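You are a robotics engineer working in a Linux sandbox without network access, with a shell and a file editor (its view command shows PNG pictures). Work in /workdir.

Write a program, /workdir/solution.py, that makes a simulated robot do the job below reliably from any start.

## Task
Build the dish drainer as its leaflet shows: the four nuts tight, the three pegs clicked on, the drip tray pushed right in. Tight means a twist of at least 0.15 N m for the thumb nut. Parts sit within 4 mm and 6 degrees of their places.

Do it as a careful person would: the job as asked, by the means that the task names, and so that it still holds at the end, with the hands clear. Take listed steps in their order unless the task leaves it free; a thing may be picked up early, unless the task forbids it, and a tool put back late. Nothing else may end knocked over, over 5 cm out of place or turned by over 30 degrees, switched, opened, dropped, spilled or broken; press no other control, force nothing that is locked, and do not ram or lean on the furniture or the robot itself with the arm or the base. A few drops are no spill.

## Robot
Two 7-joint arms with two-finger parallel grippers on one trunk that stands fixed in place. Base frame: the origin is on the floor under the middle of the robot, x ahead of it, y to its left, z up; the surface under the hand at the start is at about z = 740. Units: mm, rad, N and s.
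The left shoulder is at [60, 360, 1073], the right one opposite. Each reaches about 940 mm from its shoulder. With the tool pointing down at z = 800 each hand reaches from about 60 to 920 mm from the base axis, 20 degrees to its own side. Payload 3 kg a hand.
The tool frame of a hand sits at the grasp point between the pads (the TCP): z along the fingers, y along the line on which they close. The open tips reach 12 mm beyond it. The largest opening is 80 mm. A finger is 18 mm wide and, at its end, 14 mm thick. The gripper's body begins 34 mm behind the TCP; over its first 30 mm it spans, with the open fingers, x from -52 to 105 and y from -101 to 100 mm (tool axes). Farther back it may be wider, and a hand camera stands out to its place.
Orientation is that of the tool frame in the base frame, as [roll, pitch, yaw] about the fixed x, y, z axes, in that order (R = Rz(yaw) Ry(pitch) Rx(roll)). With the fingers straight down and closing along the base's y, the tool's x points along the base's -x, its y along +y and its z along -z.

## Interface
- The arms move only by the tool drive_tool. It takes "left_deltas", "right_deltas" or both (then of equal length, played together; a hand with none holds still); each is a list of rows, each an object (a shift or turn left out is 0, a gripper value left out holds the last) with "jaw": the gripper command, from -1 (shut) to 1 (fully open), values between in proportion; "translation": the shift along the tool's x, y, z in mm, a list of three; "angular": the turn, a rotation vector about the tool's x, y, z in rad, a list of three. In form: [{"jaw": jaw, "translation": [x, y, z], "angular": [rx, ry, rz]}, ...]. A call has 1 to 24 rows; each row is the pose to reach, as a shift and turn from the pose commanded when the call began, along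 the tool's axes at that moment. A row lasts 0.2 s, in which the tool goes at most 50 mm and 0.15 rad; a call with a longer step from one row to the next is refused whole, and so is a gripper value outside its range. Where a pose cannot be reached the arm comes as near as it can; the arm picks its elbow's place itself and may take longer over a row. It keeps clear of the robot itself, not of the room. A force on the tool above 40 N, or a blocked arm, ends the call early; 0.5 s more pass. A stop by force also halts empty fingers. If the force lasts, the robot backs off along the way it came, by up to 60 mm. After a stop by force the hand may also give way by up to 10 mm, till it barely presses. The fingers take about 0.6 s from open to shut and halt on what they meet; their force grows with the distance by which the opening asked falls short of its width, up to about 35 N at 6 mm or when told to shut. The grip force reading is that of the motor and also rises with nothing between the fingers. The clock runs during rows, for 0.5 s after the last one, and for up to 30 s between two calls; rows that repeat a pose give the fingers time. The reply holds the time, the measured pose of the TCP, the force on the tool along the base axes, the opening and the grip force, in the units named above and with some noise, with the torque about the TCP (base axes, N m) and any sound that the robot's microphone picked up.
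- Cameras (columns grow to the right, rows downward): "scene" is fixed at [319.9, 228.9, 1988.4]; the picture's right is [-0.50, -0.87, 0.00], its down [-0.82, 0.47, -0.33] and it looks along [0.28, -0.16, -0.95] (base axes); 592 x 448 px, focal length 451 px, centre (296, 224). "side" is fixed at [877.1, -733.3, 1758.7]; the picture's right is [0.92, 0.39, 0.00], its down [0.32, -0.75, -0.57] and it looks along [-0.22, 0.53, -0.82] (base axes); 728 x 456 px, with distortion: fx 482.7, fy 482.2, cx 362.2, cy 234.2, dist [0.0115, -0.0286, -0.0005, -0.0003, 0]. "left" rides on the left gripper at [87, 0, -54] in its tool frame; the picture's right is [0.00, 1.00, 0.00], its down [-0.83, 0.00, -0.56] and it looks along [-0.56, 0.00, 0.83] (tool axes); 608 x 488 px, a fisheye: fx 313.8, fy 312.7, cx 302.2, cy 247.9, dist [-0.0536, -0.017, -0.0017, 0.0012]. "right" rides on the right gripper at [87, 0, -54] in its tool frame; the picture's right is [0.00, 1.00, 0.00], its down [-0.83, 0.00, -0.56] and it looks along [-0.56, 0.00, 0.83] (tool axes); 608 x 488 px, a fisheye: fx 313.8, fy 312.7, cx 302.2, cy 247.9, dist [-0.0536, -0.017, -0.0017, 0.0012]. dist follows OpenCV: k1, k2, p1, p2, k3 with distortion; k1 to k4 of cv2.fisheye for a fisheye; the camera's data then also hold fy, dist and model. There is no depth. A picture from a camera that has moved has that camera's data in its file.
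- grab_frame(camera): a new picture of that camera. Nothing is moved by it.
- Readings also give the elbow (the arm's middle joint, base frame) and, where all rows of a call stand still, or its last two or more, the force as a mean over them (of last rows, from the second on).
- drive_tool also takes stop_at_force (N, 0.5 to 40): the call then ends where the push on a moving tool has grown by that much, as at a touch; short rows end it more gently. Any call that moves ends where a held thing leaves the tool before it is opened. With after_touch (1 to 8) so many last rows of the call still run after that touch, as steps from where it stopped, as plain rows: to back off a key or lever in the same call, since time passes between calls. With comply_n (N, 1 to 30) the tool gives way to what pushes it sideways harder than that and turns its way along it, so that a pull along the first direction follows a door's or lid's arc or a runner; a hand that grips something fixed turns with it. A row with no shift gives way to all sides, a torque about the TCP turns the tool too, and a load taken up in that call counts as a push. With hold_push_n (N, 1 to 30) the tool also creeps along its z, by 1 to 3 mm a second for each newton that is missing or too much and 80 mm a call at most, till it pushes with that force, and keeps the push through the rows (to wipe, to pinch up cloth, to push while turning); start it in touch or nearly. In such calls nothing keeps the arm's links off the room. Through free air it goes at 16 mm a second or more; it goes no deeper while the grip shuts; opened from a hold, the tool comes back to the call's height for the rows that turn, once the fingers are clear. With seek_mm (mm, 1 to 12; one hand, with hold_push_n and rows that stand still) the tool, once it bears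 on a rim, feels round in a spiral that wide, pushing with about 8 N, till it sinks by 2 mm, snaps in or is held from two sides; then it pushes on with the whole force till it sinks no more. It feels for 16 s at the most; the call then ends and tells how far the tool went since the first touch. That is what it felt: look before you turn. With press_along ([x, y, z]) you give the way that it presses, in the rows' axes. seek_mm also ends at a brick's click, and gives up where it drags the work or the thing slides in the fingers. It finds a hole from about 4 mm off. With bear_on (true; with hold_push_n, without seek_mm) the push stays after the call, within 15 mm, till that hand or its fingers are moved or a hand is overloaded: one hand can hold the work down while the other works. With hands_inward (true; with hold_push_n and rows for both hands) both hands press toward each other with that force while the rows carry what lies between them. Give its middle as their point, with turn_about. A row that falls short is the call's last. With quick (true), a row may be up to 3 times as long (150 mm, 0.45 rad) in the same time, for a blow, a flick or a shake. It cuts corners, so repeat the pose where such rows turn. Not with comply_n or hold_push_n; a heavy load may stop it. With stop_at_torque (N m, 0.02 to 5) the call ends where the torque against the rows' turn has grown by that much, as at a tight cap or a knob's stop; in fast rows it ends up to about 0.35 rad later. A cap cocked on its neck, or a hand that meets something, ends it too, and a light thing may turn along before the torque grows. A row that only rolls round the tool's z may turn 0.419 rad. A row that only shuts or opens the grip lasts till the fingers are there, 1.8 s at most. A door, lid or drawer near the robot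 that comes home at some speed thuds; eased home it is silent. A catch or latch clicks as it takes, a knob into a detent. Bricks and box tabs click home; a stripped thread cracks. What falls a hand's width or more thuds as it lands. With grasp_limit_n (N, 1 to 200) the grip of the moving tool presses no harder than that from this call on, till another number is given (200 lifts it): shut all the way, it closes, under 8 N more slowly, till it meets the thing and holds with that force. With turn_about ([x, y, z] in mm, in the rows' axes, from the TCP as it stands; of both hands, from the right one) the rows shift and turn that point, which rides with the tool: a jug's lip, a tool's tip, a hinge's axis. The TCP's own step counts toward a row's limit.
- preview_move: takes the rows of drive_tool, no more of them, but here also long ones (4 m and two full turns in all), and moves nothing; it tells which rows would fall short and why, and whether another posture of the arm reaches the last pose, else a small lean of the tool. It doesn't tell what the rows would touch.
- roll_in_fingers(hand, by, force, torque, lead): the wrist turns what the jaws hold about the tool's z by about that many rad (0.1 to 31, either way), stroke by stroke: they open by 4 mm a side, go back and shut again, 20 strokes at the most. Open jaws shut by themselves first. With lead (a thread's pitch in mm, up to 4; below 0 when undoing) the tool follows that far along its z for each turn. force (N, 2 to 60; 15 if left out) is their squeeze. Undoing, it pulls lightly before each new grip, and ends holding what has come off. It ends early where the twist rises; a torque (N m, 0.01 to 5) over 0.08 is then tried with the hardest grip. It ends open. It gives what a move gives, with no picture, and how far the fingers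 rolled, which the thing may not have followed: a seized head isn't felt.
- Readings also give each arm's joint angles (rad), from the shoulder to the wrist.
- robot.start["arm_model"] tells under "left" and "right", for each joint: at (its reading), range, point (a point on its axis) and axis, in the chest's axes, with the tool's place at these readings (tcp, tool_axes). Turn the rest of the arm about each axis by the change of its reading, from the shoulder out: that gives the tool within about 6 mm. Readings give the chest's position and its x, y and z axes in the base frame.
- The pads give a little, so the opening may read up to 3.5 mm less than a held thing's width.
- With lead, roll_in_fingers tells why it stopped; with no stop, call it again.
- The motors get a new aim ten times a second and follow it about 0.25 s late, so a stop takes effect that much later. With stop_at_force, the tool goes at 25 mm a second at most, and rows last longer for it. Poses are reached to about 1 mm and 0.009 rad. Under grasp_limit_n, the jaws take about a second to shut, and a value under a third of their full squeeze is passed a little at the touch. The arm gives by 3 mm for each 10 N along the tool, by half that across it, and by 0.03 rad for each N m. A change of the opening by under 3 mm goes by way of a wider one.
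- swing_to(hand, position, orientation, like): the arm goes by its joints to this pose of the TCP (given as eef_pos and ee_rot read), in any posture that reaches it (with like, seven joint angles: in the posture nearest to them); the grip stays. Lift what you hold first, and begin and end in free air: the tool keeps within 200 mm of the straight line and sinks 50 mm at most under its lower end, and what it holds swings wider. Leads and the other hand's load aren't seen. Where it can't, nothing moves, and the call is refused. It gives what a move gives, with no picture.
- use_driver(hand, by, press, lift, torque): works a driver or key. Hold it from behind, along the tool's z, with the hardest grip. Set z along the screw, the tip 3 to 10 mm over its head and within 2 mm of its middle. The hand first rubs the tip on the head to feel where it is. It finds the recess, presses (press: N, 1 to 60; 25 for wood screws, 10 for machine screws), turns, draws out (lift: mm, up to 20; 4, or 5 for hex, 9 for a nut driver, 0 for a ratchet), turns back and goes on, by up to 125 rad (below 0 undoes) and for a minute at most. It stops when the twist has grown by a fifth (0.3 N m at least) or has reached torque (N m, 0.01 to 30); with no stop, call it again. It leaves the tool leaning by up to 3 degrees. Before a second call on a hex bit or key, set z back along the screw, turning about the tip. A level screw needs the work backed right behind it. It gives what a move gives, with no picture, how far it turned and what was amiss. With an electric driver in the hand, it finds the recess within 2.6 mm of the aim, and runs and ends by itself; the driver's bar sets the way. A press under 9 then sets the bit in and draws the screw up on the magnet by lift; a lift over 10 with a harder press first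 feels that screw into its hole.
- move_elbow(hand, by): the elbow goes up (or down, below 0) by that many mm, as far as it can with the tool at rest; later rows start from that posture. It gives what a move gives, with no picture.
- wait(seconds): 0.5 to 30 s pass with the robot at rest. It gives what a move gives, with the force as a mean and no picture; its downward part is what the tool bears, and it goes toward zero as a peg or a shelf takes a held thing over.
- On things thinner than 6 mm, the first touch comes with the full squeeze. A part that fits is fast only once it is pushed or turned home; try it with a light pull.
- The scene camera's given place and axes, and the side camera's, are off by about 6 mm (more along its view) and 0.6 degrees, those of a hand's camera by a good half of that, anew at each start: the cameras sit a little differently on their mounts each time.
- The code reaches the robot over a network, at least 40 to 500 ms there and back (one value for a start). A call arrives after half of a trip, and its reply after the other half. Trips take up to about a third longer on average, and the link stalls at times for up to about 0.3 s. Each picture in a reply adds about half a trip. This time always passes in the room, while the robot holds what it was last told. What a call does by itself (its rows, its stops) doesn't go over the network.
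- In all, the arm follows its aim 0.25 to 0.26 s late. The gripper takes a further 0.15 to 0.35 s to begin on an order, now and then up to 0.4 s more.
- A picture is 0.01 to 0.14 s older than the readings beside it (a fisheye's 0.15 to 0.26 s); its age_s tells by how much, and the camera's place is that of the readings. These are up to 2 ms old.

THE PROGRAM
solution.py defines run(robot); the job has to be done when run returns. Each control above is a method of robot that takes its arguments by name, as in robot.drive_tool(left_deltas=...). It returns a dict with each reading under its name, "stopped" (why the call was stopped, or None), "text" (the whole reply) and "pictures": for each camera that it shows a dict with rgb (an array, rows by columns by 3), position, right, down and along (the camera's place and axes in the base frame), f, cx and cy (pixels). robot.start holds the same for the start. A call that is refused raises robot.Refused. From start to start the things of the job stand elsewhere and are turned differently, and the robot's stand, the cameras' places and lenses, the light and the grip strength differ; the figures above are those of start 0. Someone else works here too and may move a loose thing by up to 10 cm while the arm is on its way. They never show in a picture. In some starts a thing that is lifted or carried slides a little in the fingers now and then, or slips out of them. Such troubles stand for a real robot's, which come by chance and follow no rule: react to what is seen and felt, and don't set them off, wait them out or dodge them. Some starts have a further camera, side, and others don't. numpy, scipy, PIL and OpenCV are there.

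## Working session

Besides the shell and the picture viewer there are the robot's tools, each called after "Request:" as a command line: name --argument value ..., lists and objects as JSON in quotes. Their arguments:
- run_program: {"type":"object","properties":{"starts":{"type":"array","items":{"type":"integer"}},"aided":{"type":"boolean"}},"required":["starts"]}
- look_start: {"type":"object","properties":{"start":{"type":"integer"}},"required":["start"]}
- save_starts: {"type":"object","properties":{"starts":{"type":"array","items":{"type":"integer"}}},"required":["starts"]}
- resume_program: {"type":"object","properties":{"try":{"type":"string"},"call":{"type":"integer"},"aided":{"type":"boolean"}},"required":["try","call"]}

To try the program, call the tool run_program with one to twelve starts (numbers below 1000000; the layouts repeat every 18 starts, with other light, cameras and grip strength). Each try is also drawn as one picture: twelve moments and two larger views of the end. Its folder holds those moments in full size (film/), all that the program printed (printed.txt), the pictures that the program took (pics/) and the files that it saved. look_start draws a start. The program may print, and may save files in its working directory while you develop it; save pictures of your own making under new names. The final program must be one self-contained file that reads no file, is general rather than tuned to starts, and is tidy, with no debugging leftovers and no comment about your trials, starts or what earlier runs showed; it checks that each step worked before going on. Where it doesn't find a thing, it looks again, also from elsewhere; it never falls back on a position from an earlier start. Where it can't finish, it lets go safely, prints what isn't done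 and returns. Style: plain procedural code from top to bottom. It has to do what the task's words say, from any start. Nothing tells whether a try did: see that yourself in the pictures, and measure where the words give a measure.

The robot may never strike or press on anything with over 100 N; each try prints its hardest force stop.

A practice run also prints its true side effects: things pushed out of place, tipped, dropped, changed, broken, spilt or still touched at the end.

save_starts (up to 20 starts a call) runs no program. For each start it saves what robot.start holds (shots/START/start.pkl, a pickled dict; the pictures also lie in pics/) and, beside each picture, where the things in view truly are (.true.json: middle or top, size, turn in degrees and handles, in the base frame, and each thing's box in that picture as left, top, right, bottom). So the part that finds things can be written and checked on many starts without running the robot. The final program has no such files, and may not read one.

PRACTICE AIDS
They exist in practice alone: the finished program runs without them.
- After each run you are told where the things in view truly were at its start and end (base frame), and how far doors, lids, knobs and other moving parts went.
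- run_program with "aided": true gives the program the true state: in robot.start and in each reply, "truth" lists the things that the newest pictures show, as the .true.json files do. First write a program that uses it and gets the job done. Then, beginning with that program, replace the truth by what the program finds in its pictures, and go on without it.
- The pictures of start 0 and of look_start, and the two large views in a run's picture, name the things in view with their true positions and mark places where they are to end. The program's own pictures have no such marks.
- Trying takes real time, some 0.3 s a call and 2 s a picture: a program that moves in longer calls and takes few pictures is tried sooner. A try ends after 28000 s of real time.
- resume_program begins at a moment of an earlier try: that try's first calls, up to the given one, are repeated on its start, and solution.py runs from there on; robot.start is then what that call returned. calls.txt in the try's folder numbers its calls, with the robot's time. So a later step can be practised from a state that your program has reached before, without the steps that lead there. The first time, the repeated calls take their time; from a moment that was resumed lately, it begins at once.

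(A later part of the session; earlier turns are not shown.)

```bash
cd /workdir; cat src/z_dev.py | cut -c1-260; cat /tmp/hf.py; sed -n 60,136p src/c_arm.py
```

```text
import pickle, time, sys, traceback
np.set_printoptions(suppress=True, linewidth=200, precision=2)
L, R = 'left', 'right'
ORIGIN = {'drainer frame': (-28.5, 0, -36), 'drainer drip tray': (0, 16, -12), 'upper basket': (0, 8.5, -26.3), 'drainer cutlery cup': (0, 0, -50),
          'square post': (0, 0, -83.5), 'thumb nut': (0, 0, -9.4), 'glass peg': (0, 0, -31)}
KIND = {'drainer frame': 'frame', 'drainer drip tray': 'tray', 'upper basket': 'basket', 'drainer cutlery cup': 'cup', 'square post': 'post', 'thumb nut': 'nut', 'glass peg': 'peg'}
def truth(name, T=None):
    out = []
    for t in T or S['robot'].start['truth']:
        if name in t['name'] and t['name'] in ORIGIN:
            P = shift(*t['centre']) @ turn(z=t['yaw']) @ shift(*ORIGIN[t['name']]); P[2, 3] = t['foot_top_z'][0]; out.append(P)
    return out
def pp(T): return '%s y%.1f t%s' % (spot(T).round(1), heading(T), np.degrees(np.arcsin(np.clip(T[:2, 2], -1, 1))).round(1))
def now(): return '%6.1f #%d' % (S['reading']['time_s'], S.get('calls', 0))
import builtins
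def log(*a):
    if 'fake' in sys.argv[0] or '/tmp/' in sys.argv[0]: return builtins.print(now(), '  ' * S.get('depth', 0), *a)
    with open('dev.log', 'a') as f: builtins.print(now(), '  ' * S.get('depth', 0), *a, file=f)
def print(*a, **k):
    builtins.print(*a, **k)
    if 'file' not in k and 'reading' in S: log('PRINT', *a)
def true_near(thing):
    c = middle(thing); T = [t for t in S.get('truth', []) if KIND.get(t['name']) == thing['kind']]
    if not T: return ''
    t = min(T, key=lambda t: np.linalg.norm(t['centre'] - c)); o = -np.array(ORIGIN[t['name']])
    return 'ERR %s y%.0f tilt %s' % ((apply(thing['pose'], o) - t['centre']).round(1), wrap(heading(thing['pose']) - t['yaw'], 360 / SYMMETRY[thing['kind']]), t['tilt'])
def wrapped(name, before=None, after=None, nest=False):
    f = globals()[name]
    def g(*a, **k):
        if before: before(*a, **k)
        S['depth'] = S.get('depth', 0) + nest
        try: r = f(*a, **k)
        finally: S['depth'] = S.get('depth', 0) - nest
        if after: after(r, *a, **k)
        return r
    globals()[name] = g
def _called(r, name, **k):
    t = S['reading']['text']; h = S['hand']
    rd = S['reading']; rows = k.get(h + '_deltas', [])
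    with open('calls.log', 'a') as f:
        print(now(), sys._getframe(3).f_code.co_name, '<'.join(fr.name for fr in traceback.extract_stack()[-5:-13:-1] if fr.name not in ('g', 'follow', 'drive', 'persist', 'build', 'run')), name, h[0], len(rows), rows and np.round(rows[-1].get('translation', 0
              'STOP ' + r[:90] if r else '', spot(tool(h)), 'F', force(h), 'M', rd[h + '_moment'], 'w', opening(h), 'q', np.round(rd[h + '_joint angles'], 2), 'e', np.round(rd[h + '_elbow']), file=f)
    extra = [l for l in t.split('\n') if l and not l.startswith(('stops so far', 'stopped', 'left_', 'right_', 'chest', 'time', 'truth', 'the right tool went', 'the left tool went', 'left joints', 'right joints'))]
    if (r and not any(w in r for w in ('force on the tool changed', 'torque grew'))) or extra: log('!', name, (r or '')[:230], extra, spot(tool(h)), force(h))
def _count(*a, **k): S['calls'] = S.get('calls', 0) + 1
wrapped('call', _count, _called)
def picture(hand):
    _count(); r = S['robot'].grab_frame(camera=hand); S['truth'] = r.get('truth', [])
    pic = prepared(hand, r['pictures'][hand], opening(hand))
    with open('shot_%04d.pkl' % S['calls'], 'wb') as f:
        pickle.dump({'pic': {k: v for k, v in r['pictures'][hand].items() if k != 'rgb'}, 'png': cv2.imencode('.png', pic['rgb'])[1], 'hand': hand, 'truth': S['truth'],
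                     'read': {k: v for k, v in S['reading'].items() if k not in ('pictures', 'truth')},
                     'S': {k: S.get(k) for k in ('camera', 'mount', 'things', 'load', 'frame', 'table', 'calibrated', 'neutral', 'hand')}}, f)
    return pic
def checkpoint(step, *a):
    log('==', step.__name__, *a); S['step'] = step.__name__, a, len(mounted('peg'))
    with open('state_%04d.pkl' % S.get('calls', 0), 'wb') as f:
        pickle.dump({k: v for k, v in S.items() if k not in ('robot', 'reading', 'clouds', 'truth')}, f)
wrapped('persist', checkpoint)
wrapped('calibrate', None, lambda r, pics: log('calibrated', pp(S['frame']['pose']), {h: (m * [1, 1, 1, 1e3, 1e3, 1e3]).round(1) for h, m in S['mount'].items()}))
wrapped('search', None, lambda r, kind, *a: log('found', kind, [pp(t['pose']) for t in r]))
wrapped('choose_site', None, lambda r: log('site', pp(r[0]), [t['kind'] for t in r[1]]))
wrapped('locate', None, lambda r, t: log('located', t['kind'], pp(t['pose']), '%.2f' % agreement(r, t['kind'], t['pose']), true_near(t)))
wrapped('find_again', lambda t: log('FIND AGAIN', t['kind']))
wrapped('locate_drainer', lambda: log('LOCATE DRAINER'))
wrapped('set_aside', lambda t: log('set aside', t['kind']), nest=True)
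wrapped('recover', lambda: log('RECOVER'), nest=True)
def _closed(r, t, way):
    G = way['style']['grip']; log('closed', way['hand'], t['kind'], 'cost %.1f' % way['cost'], 'pitch %.0f' % (180 - lean(G)), 'w', opening(way['hand']), 'path', way['path'])
wrapped('close_on', None, _closed)
def _regard0(*a, **k): S['g0'] = S['load']['grip']
wrapped('regard', _regard0, lambda r, *a, **k: log('regard', spot(inv(S['load']['grip']) @ S['g0']).round(1), 'r%s' % np.degrees(rotvec(inv(S['load']['grip']) @ S['g0'])).round(1), '%.2f' % agreement(r, S['load']['kind'], S['load']['pose']), true_near(S['load'
def _follow0(pics): S['f0'] = S['frame']['pose']
wrapped('follow_drainer', _follow0, lambda r, pics: log('drainer', pp(inv(S['f0']) @ S['frame']['pose']) if r else 'NOT SEEN', len(pics)))
wrapped('lower', None, lambda r, goal, *a: log('lowered', pp(inv(goal) @ S['load']['pose']), force(S['hand']), bool(S['reading']['stopped'])))
wrapped('click_on', None, lambda r, goal: log('clicked', r, pp(inv(goal) @ S['load']['pose']), force(S['hand'])))
wrapped('push_tray', None, lambda r: log('pushed', r, S['hand'], pp(inv(S['frame']['pose']) @ mounted('tray')[0]['pose'])))
wrapped('seen_on_seat', None, lambda r, t: log('on seat', t['kind'], 'NOT SEEN' if r is None else pp(r), true_near(t)))
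def _rolled(r, hand, angle, down=0, regrip=False, **k):
    j = S['reading'][hand + '_joint angles'][6]
    if not regrip: S['turned'] = S.get('turned', 0) + abs(j - S['j0'])
    if r: log('roll stopped', '%.1f' % S['turned'], spot(tool(hand)), force(hand), S['reading'][hand + '_moment'])
wrapped('roll', lambda hand, *a, **k: S.update(j0=S['reading'][hand + '_joint angles'][6]), _rolled)
wrapped('make_tight', None, lambda r, hand: log('tight', r, 'turned %.1f' % S.pop('turned', 0), 'twist %.2f' % twist(hand), spot(tool(hand)), force(hand)))
def _call_text(name, **k):
    try: return _call(name, **k)
    except Trouble:
        log('TEXT', repr(S['reading']['text'])[:900]); raise
_call, call = call, _call_text
_build0 = build
def build():
    try: _build0()
    except Exception:
        log(traceback.format_exc()); raise


def build():
    try:
        persist(survey); persist(place_frame)
    except Exception:
        log(traceback.format_exc()); raise
    return S['clouds'][kind]


def points_of(things):
    return np.vstack([np.zeros((0, 3))] + [apply(thing['pose'], cloud(thing['kind'])) for thing in things])


def middle(thing):
    return apply(thing['pose'], MIDDLE[thing['kind']])


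def cells_under(points):
    cells = np.clip(np.round((points[..., :2] - GRID[0, 0]) / CELL).astype(int), 0, np.array(MAP) - 1)
    return cells[..., 0], cells[..., 1]


def on_map(name, points):
    """The values of one of the table's maps under these points."""
    return S[name][cells_under(points)]


def ground(points, outside=0.01, inside=0.0):
    """The height of the table or a board under these points.  It rises evenly across a board's edge,
    between these distances from it."""
    return S['table'] + np.interp(on_map('off_boards', points), [-inside, outside], [BOARD, 0])


def hand_boxes(width):
    """The fingers (the first four) and the body of a hand as (x0, x1, y0, y1, z0, z1) in the tool's axes."""
    y = width / 2
    return np.array([(-9, 9, y, y + 15, -7, 12), (-9, 9, -y - 15, -y, -7, 12),
                     (-11, 11, y + 5, y + 25, -34, -7), (-11, 11, -y - 25, -y - 5, -34, -7),
                     (-21, 21, -102, 102, -50, -34), (-32, 32, -102, 102, -100, -50), (-52, -20, -25, 25, -76, -40),
                     (75, 110, -22, 22, -80, -44), (20, 100, -15, 15, -110, -65),
                     (-50, 50, -50, 50, -265, -100)], float)


def gap_to_boxes(points, boxes):
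    outside = np.maximum(np.maximum(boxes[:, None, ::2] - points, points - boxes[:, None, 1::2]), 0)
    return np.sqrt(np.einsum('bpk,bpk->bp', outside, outside).min(initial=1e6))


def trial(hand, poses, width, things, load=None):
    """For each tool pose: the play left to the arm, the least gap that the arm and its load keep to
    these things, the table, the arms' feet and the idle arm, and how far the hand sticks out of the
    room known to be free."""
    q, play = postures(hand, poses)
    joints = forward(hand, q)[1]
    points, boxes = points_of(things), hand_boxes(width)
    feet = shoulder(hand)[:2] * [[1, 1], [1, -1]]
    body = np.vstack([block(*box) for box in boxes[4:]])
    tips = np.vstack([block(*box) for box in boxes[:2]])
    gap, out = np.zeros(len(q)), np.zeros(len(q))
    for k in np.flatnonzero(play > -0.2):
        T = poses[k]
        own, corners, ends = apply(inv(T), points), apply(T, body), apply(T, tips)
        forearm = joints[k, 5] + np.outer([0, 0.25, 0.5], joints[k, 3] - joints[k, 5])
        wrist = np.array([joints[k, 5], apply(T, [0, 0, -205])])
        gaps = [gap_to_boxes(own[(np.abs(own - [20, 0, -120]) < [140, 140, 180]).all(1)], boxes),
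                cdist(forearm, points).min(initial=1e3) - 70, forearm[:, 2].min() - 70 - S['table'],
                (corners[:, 2] - ground(corners, 40)).min(), 5 * (ends[:, 2] - ground(ends, 5, 6)).min(),
                cdist(corners[:, :2], feet).min() - ARM_FOOT, cdist(wrist[:, :2], feet[1:]).min() - OTHER_ARM,
                gap_to_boxes(wrist * [1, -SIDE[hand], 1] - PARKED, IDLE_ARM) - 115]
        if load:
            bounds = np.stack([cloud(load['kind']).min(0), cloud(load['kind']).max(0)], 1).ravel()
            gaps.append(gap_to_boxes(apply(load['grip'], own), bounds[None]))
            corners = np.vstack([corners, apply(T @ inv(load['grip']), block(*bounds))])
        gap[k], out[k] = min(gaps), on_map('off_room', corners).max()
    return play, gap, out


def effort(hand, poses, width, things):
    """For each tool pose, how awkward it is to work there: 0 if easy, infinite if it can't be done."""
    play, gap, out = trial(hand, poses, width, things)
    beyond = np.maximum(-SIDE[hand] * np.asarray(poses)[:, 1, 3] - 100, 0)
    cost = 6 * np.maximum(0.35 - play, 0) + 3 * np.maximum(1 - gap / 20, 0) ** 2 + out / 20 + beyond / 150
    return np.where((play > 0.05) & (gap > 2), cost, np.inf)
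```

```bash
cd /workdir; grep -h "again nut\|again peg" runs/03*/dev.log | cut -c1-200; grep -h -A3 "nut slipped" runs/033_start1004/dev.log | cut -c1-200
```

```text
1493.8 #605  again nut [ 346.1 -327.   748.5] y0.0 t[0. 0.] ERR [0.1 1.  0.9] y-1 tilt 0
1710.2 #684  again peg [ 451.1 -336.8  748.5] y0.0 t[0. 0.] ERR [-0.9  0.2  0.5] y1 tilt 0
1766.2 #710  again peg [ 514.1 -285.   761.9] y6.1 t[ 74.3 -13.6] ERR [-0.   0.7 -0.2] y5 tilt 97
2125.7 #813  again nut [428.4   6.4 739.9] y0.0 t[0. 0.] ERR [ 0.4  1.4 -0.7] y0 tilt 180
2254.4 #855  again nut [427.7  68.8 739.9] y0.0 t[0. 0.] ERR [ 0.7  1.8 -0.7] y-2 tilt 180
2611.6 #984  again peg [ 401.9 -323.5  747.9] y0.0 t[0. 0.] ERR [-0.1  0.5 -0.1] y-6 tilt 0
1459.1 #658  again nut [ 378.2 -216.1  744.9] y5.5 t[ -6.3 -15.7] ERR [-0.9 -1.6  0.9] y-3 tilt 90
1731.0 #757  again peg [ 429.5 -348.2  748.7] y0.0 t[0. 0.] ERR [-0.5 -0.2  0.7] y-5 tilt 0
1311.4 #542  again nut [ 279.6 -351.1  740.2] y0.0 t[0. 0.] ERR [-0.4 -0.1  0.6] y-3 tilt 0
1395.2 #574  again nut [ 376.  -281.1  748.2] y0.0 t[0. 0.] ERR [ 0.  -0.1  0.6] y2 tilt 0
1620.4 #666  again peg [ 439.7 -149.1  748.2] y0.0 t[0. 0.] ERR [-0.3 -0.1  0.2] y4 tilt 0
1460.1 #614  PRINT Setback: the nut slipped out of the fingers.
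1460.1 #614  RECOVER
1462.0 #615  FIND AGAIN nut
1474.6 #623  found nut ['[ 470.7 -549.4  739.8] y0.0 t[0. 0.]']
```

```bash
cd /workdir; awk '/#80[0-9] /{f=1} f{print} /== fit_peg/{if(f) exit}' runs/034_start2005/dev.log | cut -c1-190 | head -50; echo; awk '/#65[0-9] /{f=1} f{print} /== fit_peg/{if(f) exit}' runs/034_start2009/dev.log | cut -c1-190 | head -40; ls runs/034_start2005 | grep -v "shot_\|state_"
```

```text
2095.9 #800  closed right nut cost 3.9 pitch 32 w 24.8 path 3
2098.8 #802  regard [-0.1  0.1 -0.2] r[-0. -0. -0.] 0.98 ERR [ 0.3  0.2 -0.2] y6 tilt 0
2104.9 #803  ! drive_tool  ['heard: thud'] [465.1 -93.9 978.8] [-0.2  0.7  0. ]
2104.9 #803  TEST DROP ('nut', 0) [462.2 -96.1 961.8] y42.0 t[ 0.4 -0.5]
2107.1 #804  TEXT "time_s: 2107.1\nleft_eef_pos: [428.9, 420.8, 1330.0]\nleft_ee_rot: [-3.142, 0.002, -3.135]\nleft_wrist_force: [-0.3, 0.2, 0.8]\nleft_mean force: [0.1, 0.02, 0.08]\nleft_mo
2107.1 #804  PRINT Setback: the nut slipped out of the fingers.
2107.1 #804  RECOVER
2109.1 #805  FIND AGAIN nut
2125.7 #813  found nut ['[428.4   6.4 739.9] y0.0 t[0. 0.]']
2125.7 #813  again nut [428.4   6.4 739.9] y0.0 t[0. 0.] ERR [ 0.4  1.4 -0.7] y0 tilt 180
2134.6 #817  located nut [430.8   4.4 739.9] y0.0 t[0. 0.] 0.59 ERR [ 2.8 -0.6 -0.7] y0 tilt 180
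2150.6 #823  closed right nut cost 3.4 pitch 22 w 25.4 path 1
2153.4 #825  regard [-0.3 -0.  -0.4] r[ 0.  -0.1 -0. ] 0.55 ERR [ 4.1 -0.2  0.2] y-0 tilt 180
2153.4 #825  PRINT Setback: there is no free way for the right hand.
2153.4 #825  RECOVER
2174.2 #831    lowered [ 0.5 -0.   0.6] y-0.1 t[-0.1 -0.1] [-0.1 -0.4  1. ] True
2196.2 #837  located nut [431.1   3.7 739.9] y0.0 t[0. 0.] 0.60 ERR [ 3.1 -0.3 -0.7] y0 tilt 180
2213.6 #840  PRINT Setback: the nut is no longer where it was seen.
2213.6 #840  RECOVER
2234.1 #845  FIND AGAIN nut
2254.4 #855  found nut ['[427.7  68.8 739.9] y0.0 t[0. 0.]']
2254.4 #855  again nut [427.7  68.8 739.9] y0.0 t[0. 0.] ERR [ 0.7  1.8 -0.7] y-2 tilt 180
2299.2 #862  located nut [430.7  68.6 739.9] y0.0 t[0. 0.] 0.58 ERR [ 3.7  1.6 -0.7] y-2 tilt 180
2333.7 #871  ! move_elbow  ['left hand out of reach, approached as far as the arm can: row 1'] [411.3  68.3 804.7] [ 0.4  0.2 -0.3]
2339.9 #875  closed left nut cost 4.4 pitch 22 w 25.1 path 0
2342.8 #877  regard [-0.1  0.  -0.2] r[-0.  -0.1  0. ] 0.56 ERR [ 3.5 -0.4  0.2] y-2 tilt 180
2342.8 #877  PRINT Setback: there is no free way for the left hand.
2342.8 #877  RECOVER
2369.5 #885    lowered [-0.1 -0.6  0.3] y0.1 t[-0.1 -0.1] [ 0.7  0.2 -0.2] True
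2384.7 #893  located nut [426.5  68.6 758.9] y169.3 t[-0.2  1.9] 0.95 ERR [-0.6  0.9 -0.5] y2 tilt 180
2414.8 #899  located nut [ 302.9 -147.8  744.8] y12.3 t[-22.8   2.3] 0.90 ERR [-0.7  0.6 -0.5] y7 tilt 23
2430.0 #907  closed left nut cost 1.5 pitch 0 w 24.8 path 0
2432.9 #909  regard [0.2 0.5 0.3] r[-0.1  0.  -0. ] 1.00 ERR [-0.5  0.4 -0.4] y6 tilt 23
2446.7 #913  regard [0.1 0.1 0.1] r[-0.  0. -0.] 1.00 ERR [-0.1  0.4 -0.5] y6 tilt 1
2446.7 #913  drainer [ 0.   0.2 -0. ] y0.1 t[0. 0.] 1
2456.1 #919  lowered [ 1.  -0.2  5.4] y-0.2 t[-0.3  0.1] [-0.1 -0.1 -0.3] True
2524.4 #937  roll stopped 35.3 [655.5 209.2 940.1] [0.2 1.8 0. ] [0.01, 0.01, -0.04]
2533.3 #947  tight 0.2399837788762199 turned 35.8 twist 0.26 [655.5 209.6 940.1] [0.5 1.5 0. ]
2536.9 #949  PRINT A nut is tight at 0.24 N m.
2536.9 #949  == fit_peg

1459.1 #658  found nut ['[ 378.2 -216.1  744.9] y5.5 t[ -6.3 -15.7]']
1459.1 #658  again nut [ 378.2 -216.1  744.9] y5.5 t[ -6.3 -15.7] ERR [-0.9 -1.6  0.9] y-3 tilt 90
1508.0 #669  located nut [ 368.4 -217.6  753.6] y6.3 t[86.8  3.1] 0.99 ERR [-0.3 -0.1  0.7] y-2 tilt 90
1535.7 #675  closed right nut cost 6.6 pitch 90 w 24.8 path 1
1538.5 #677  regard [-0.1 -0.5 -0.1] r[ 0.1 -0.   0. ] 0.73 ERR [ 0.2 -0.7  0.5] y3 tilt 90
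1549.4 #680  regard [ 0.1 -0.1  0.2] r[0. 0. 0.] 0.86 ERR [ 1.2 -1.5  0.3] y2 tilt 2
1549.4 #680  drainer [ 0.9  0.2 -0. ] y0.3 t[0. 0.] 1
1558.0 #686  lowered [0.2 0.3 9.9] y-0.3 t[ 0.3 -0.1] [-0.5  0.1  0.5] True
1561.9 #687  ! drive_tool stopped in row 2 (right hand): it sank and bears again, or is held from two sides; the commanded pose is now the measured one [] [ 656.9 -231.5  940. ] [-0.1   0.18
1578.1 #695  drainer [-1.3  0.  -0. ] y-0.2 t[0. 0.] 2
1578.1 #695  on seat nut [-0.7  1.3  3.7] y-154.0 t[0. 0.] ERR [ 1.5  0.5 -1.3] y-2 tilt 0
1590.2 #703  closed right nut cost 1.4 pitch 0 w 25.1 path 0
1659.8 #721  roll stopped 36.1 [ 653.8 -222.8  939.8] [-1.2 -2.4  0.1] [0.0, -0.04, 0.0]
1665.8 #728  tight 0.2800275939986834 turned 36.5 twist 0.34 [ 653.6 -223.1  939.8] [-0.5 -1.3  0.9]
1669.4 #730  PRINT A nut is tight at 0.28 N m.
1669.4 #730  == fit_peg
calls.log
calls.txt
dev.log
film.png
printed.txt
solution.py
```

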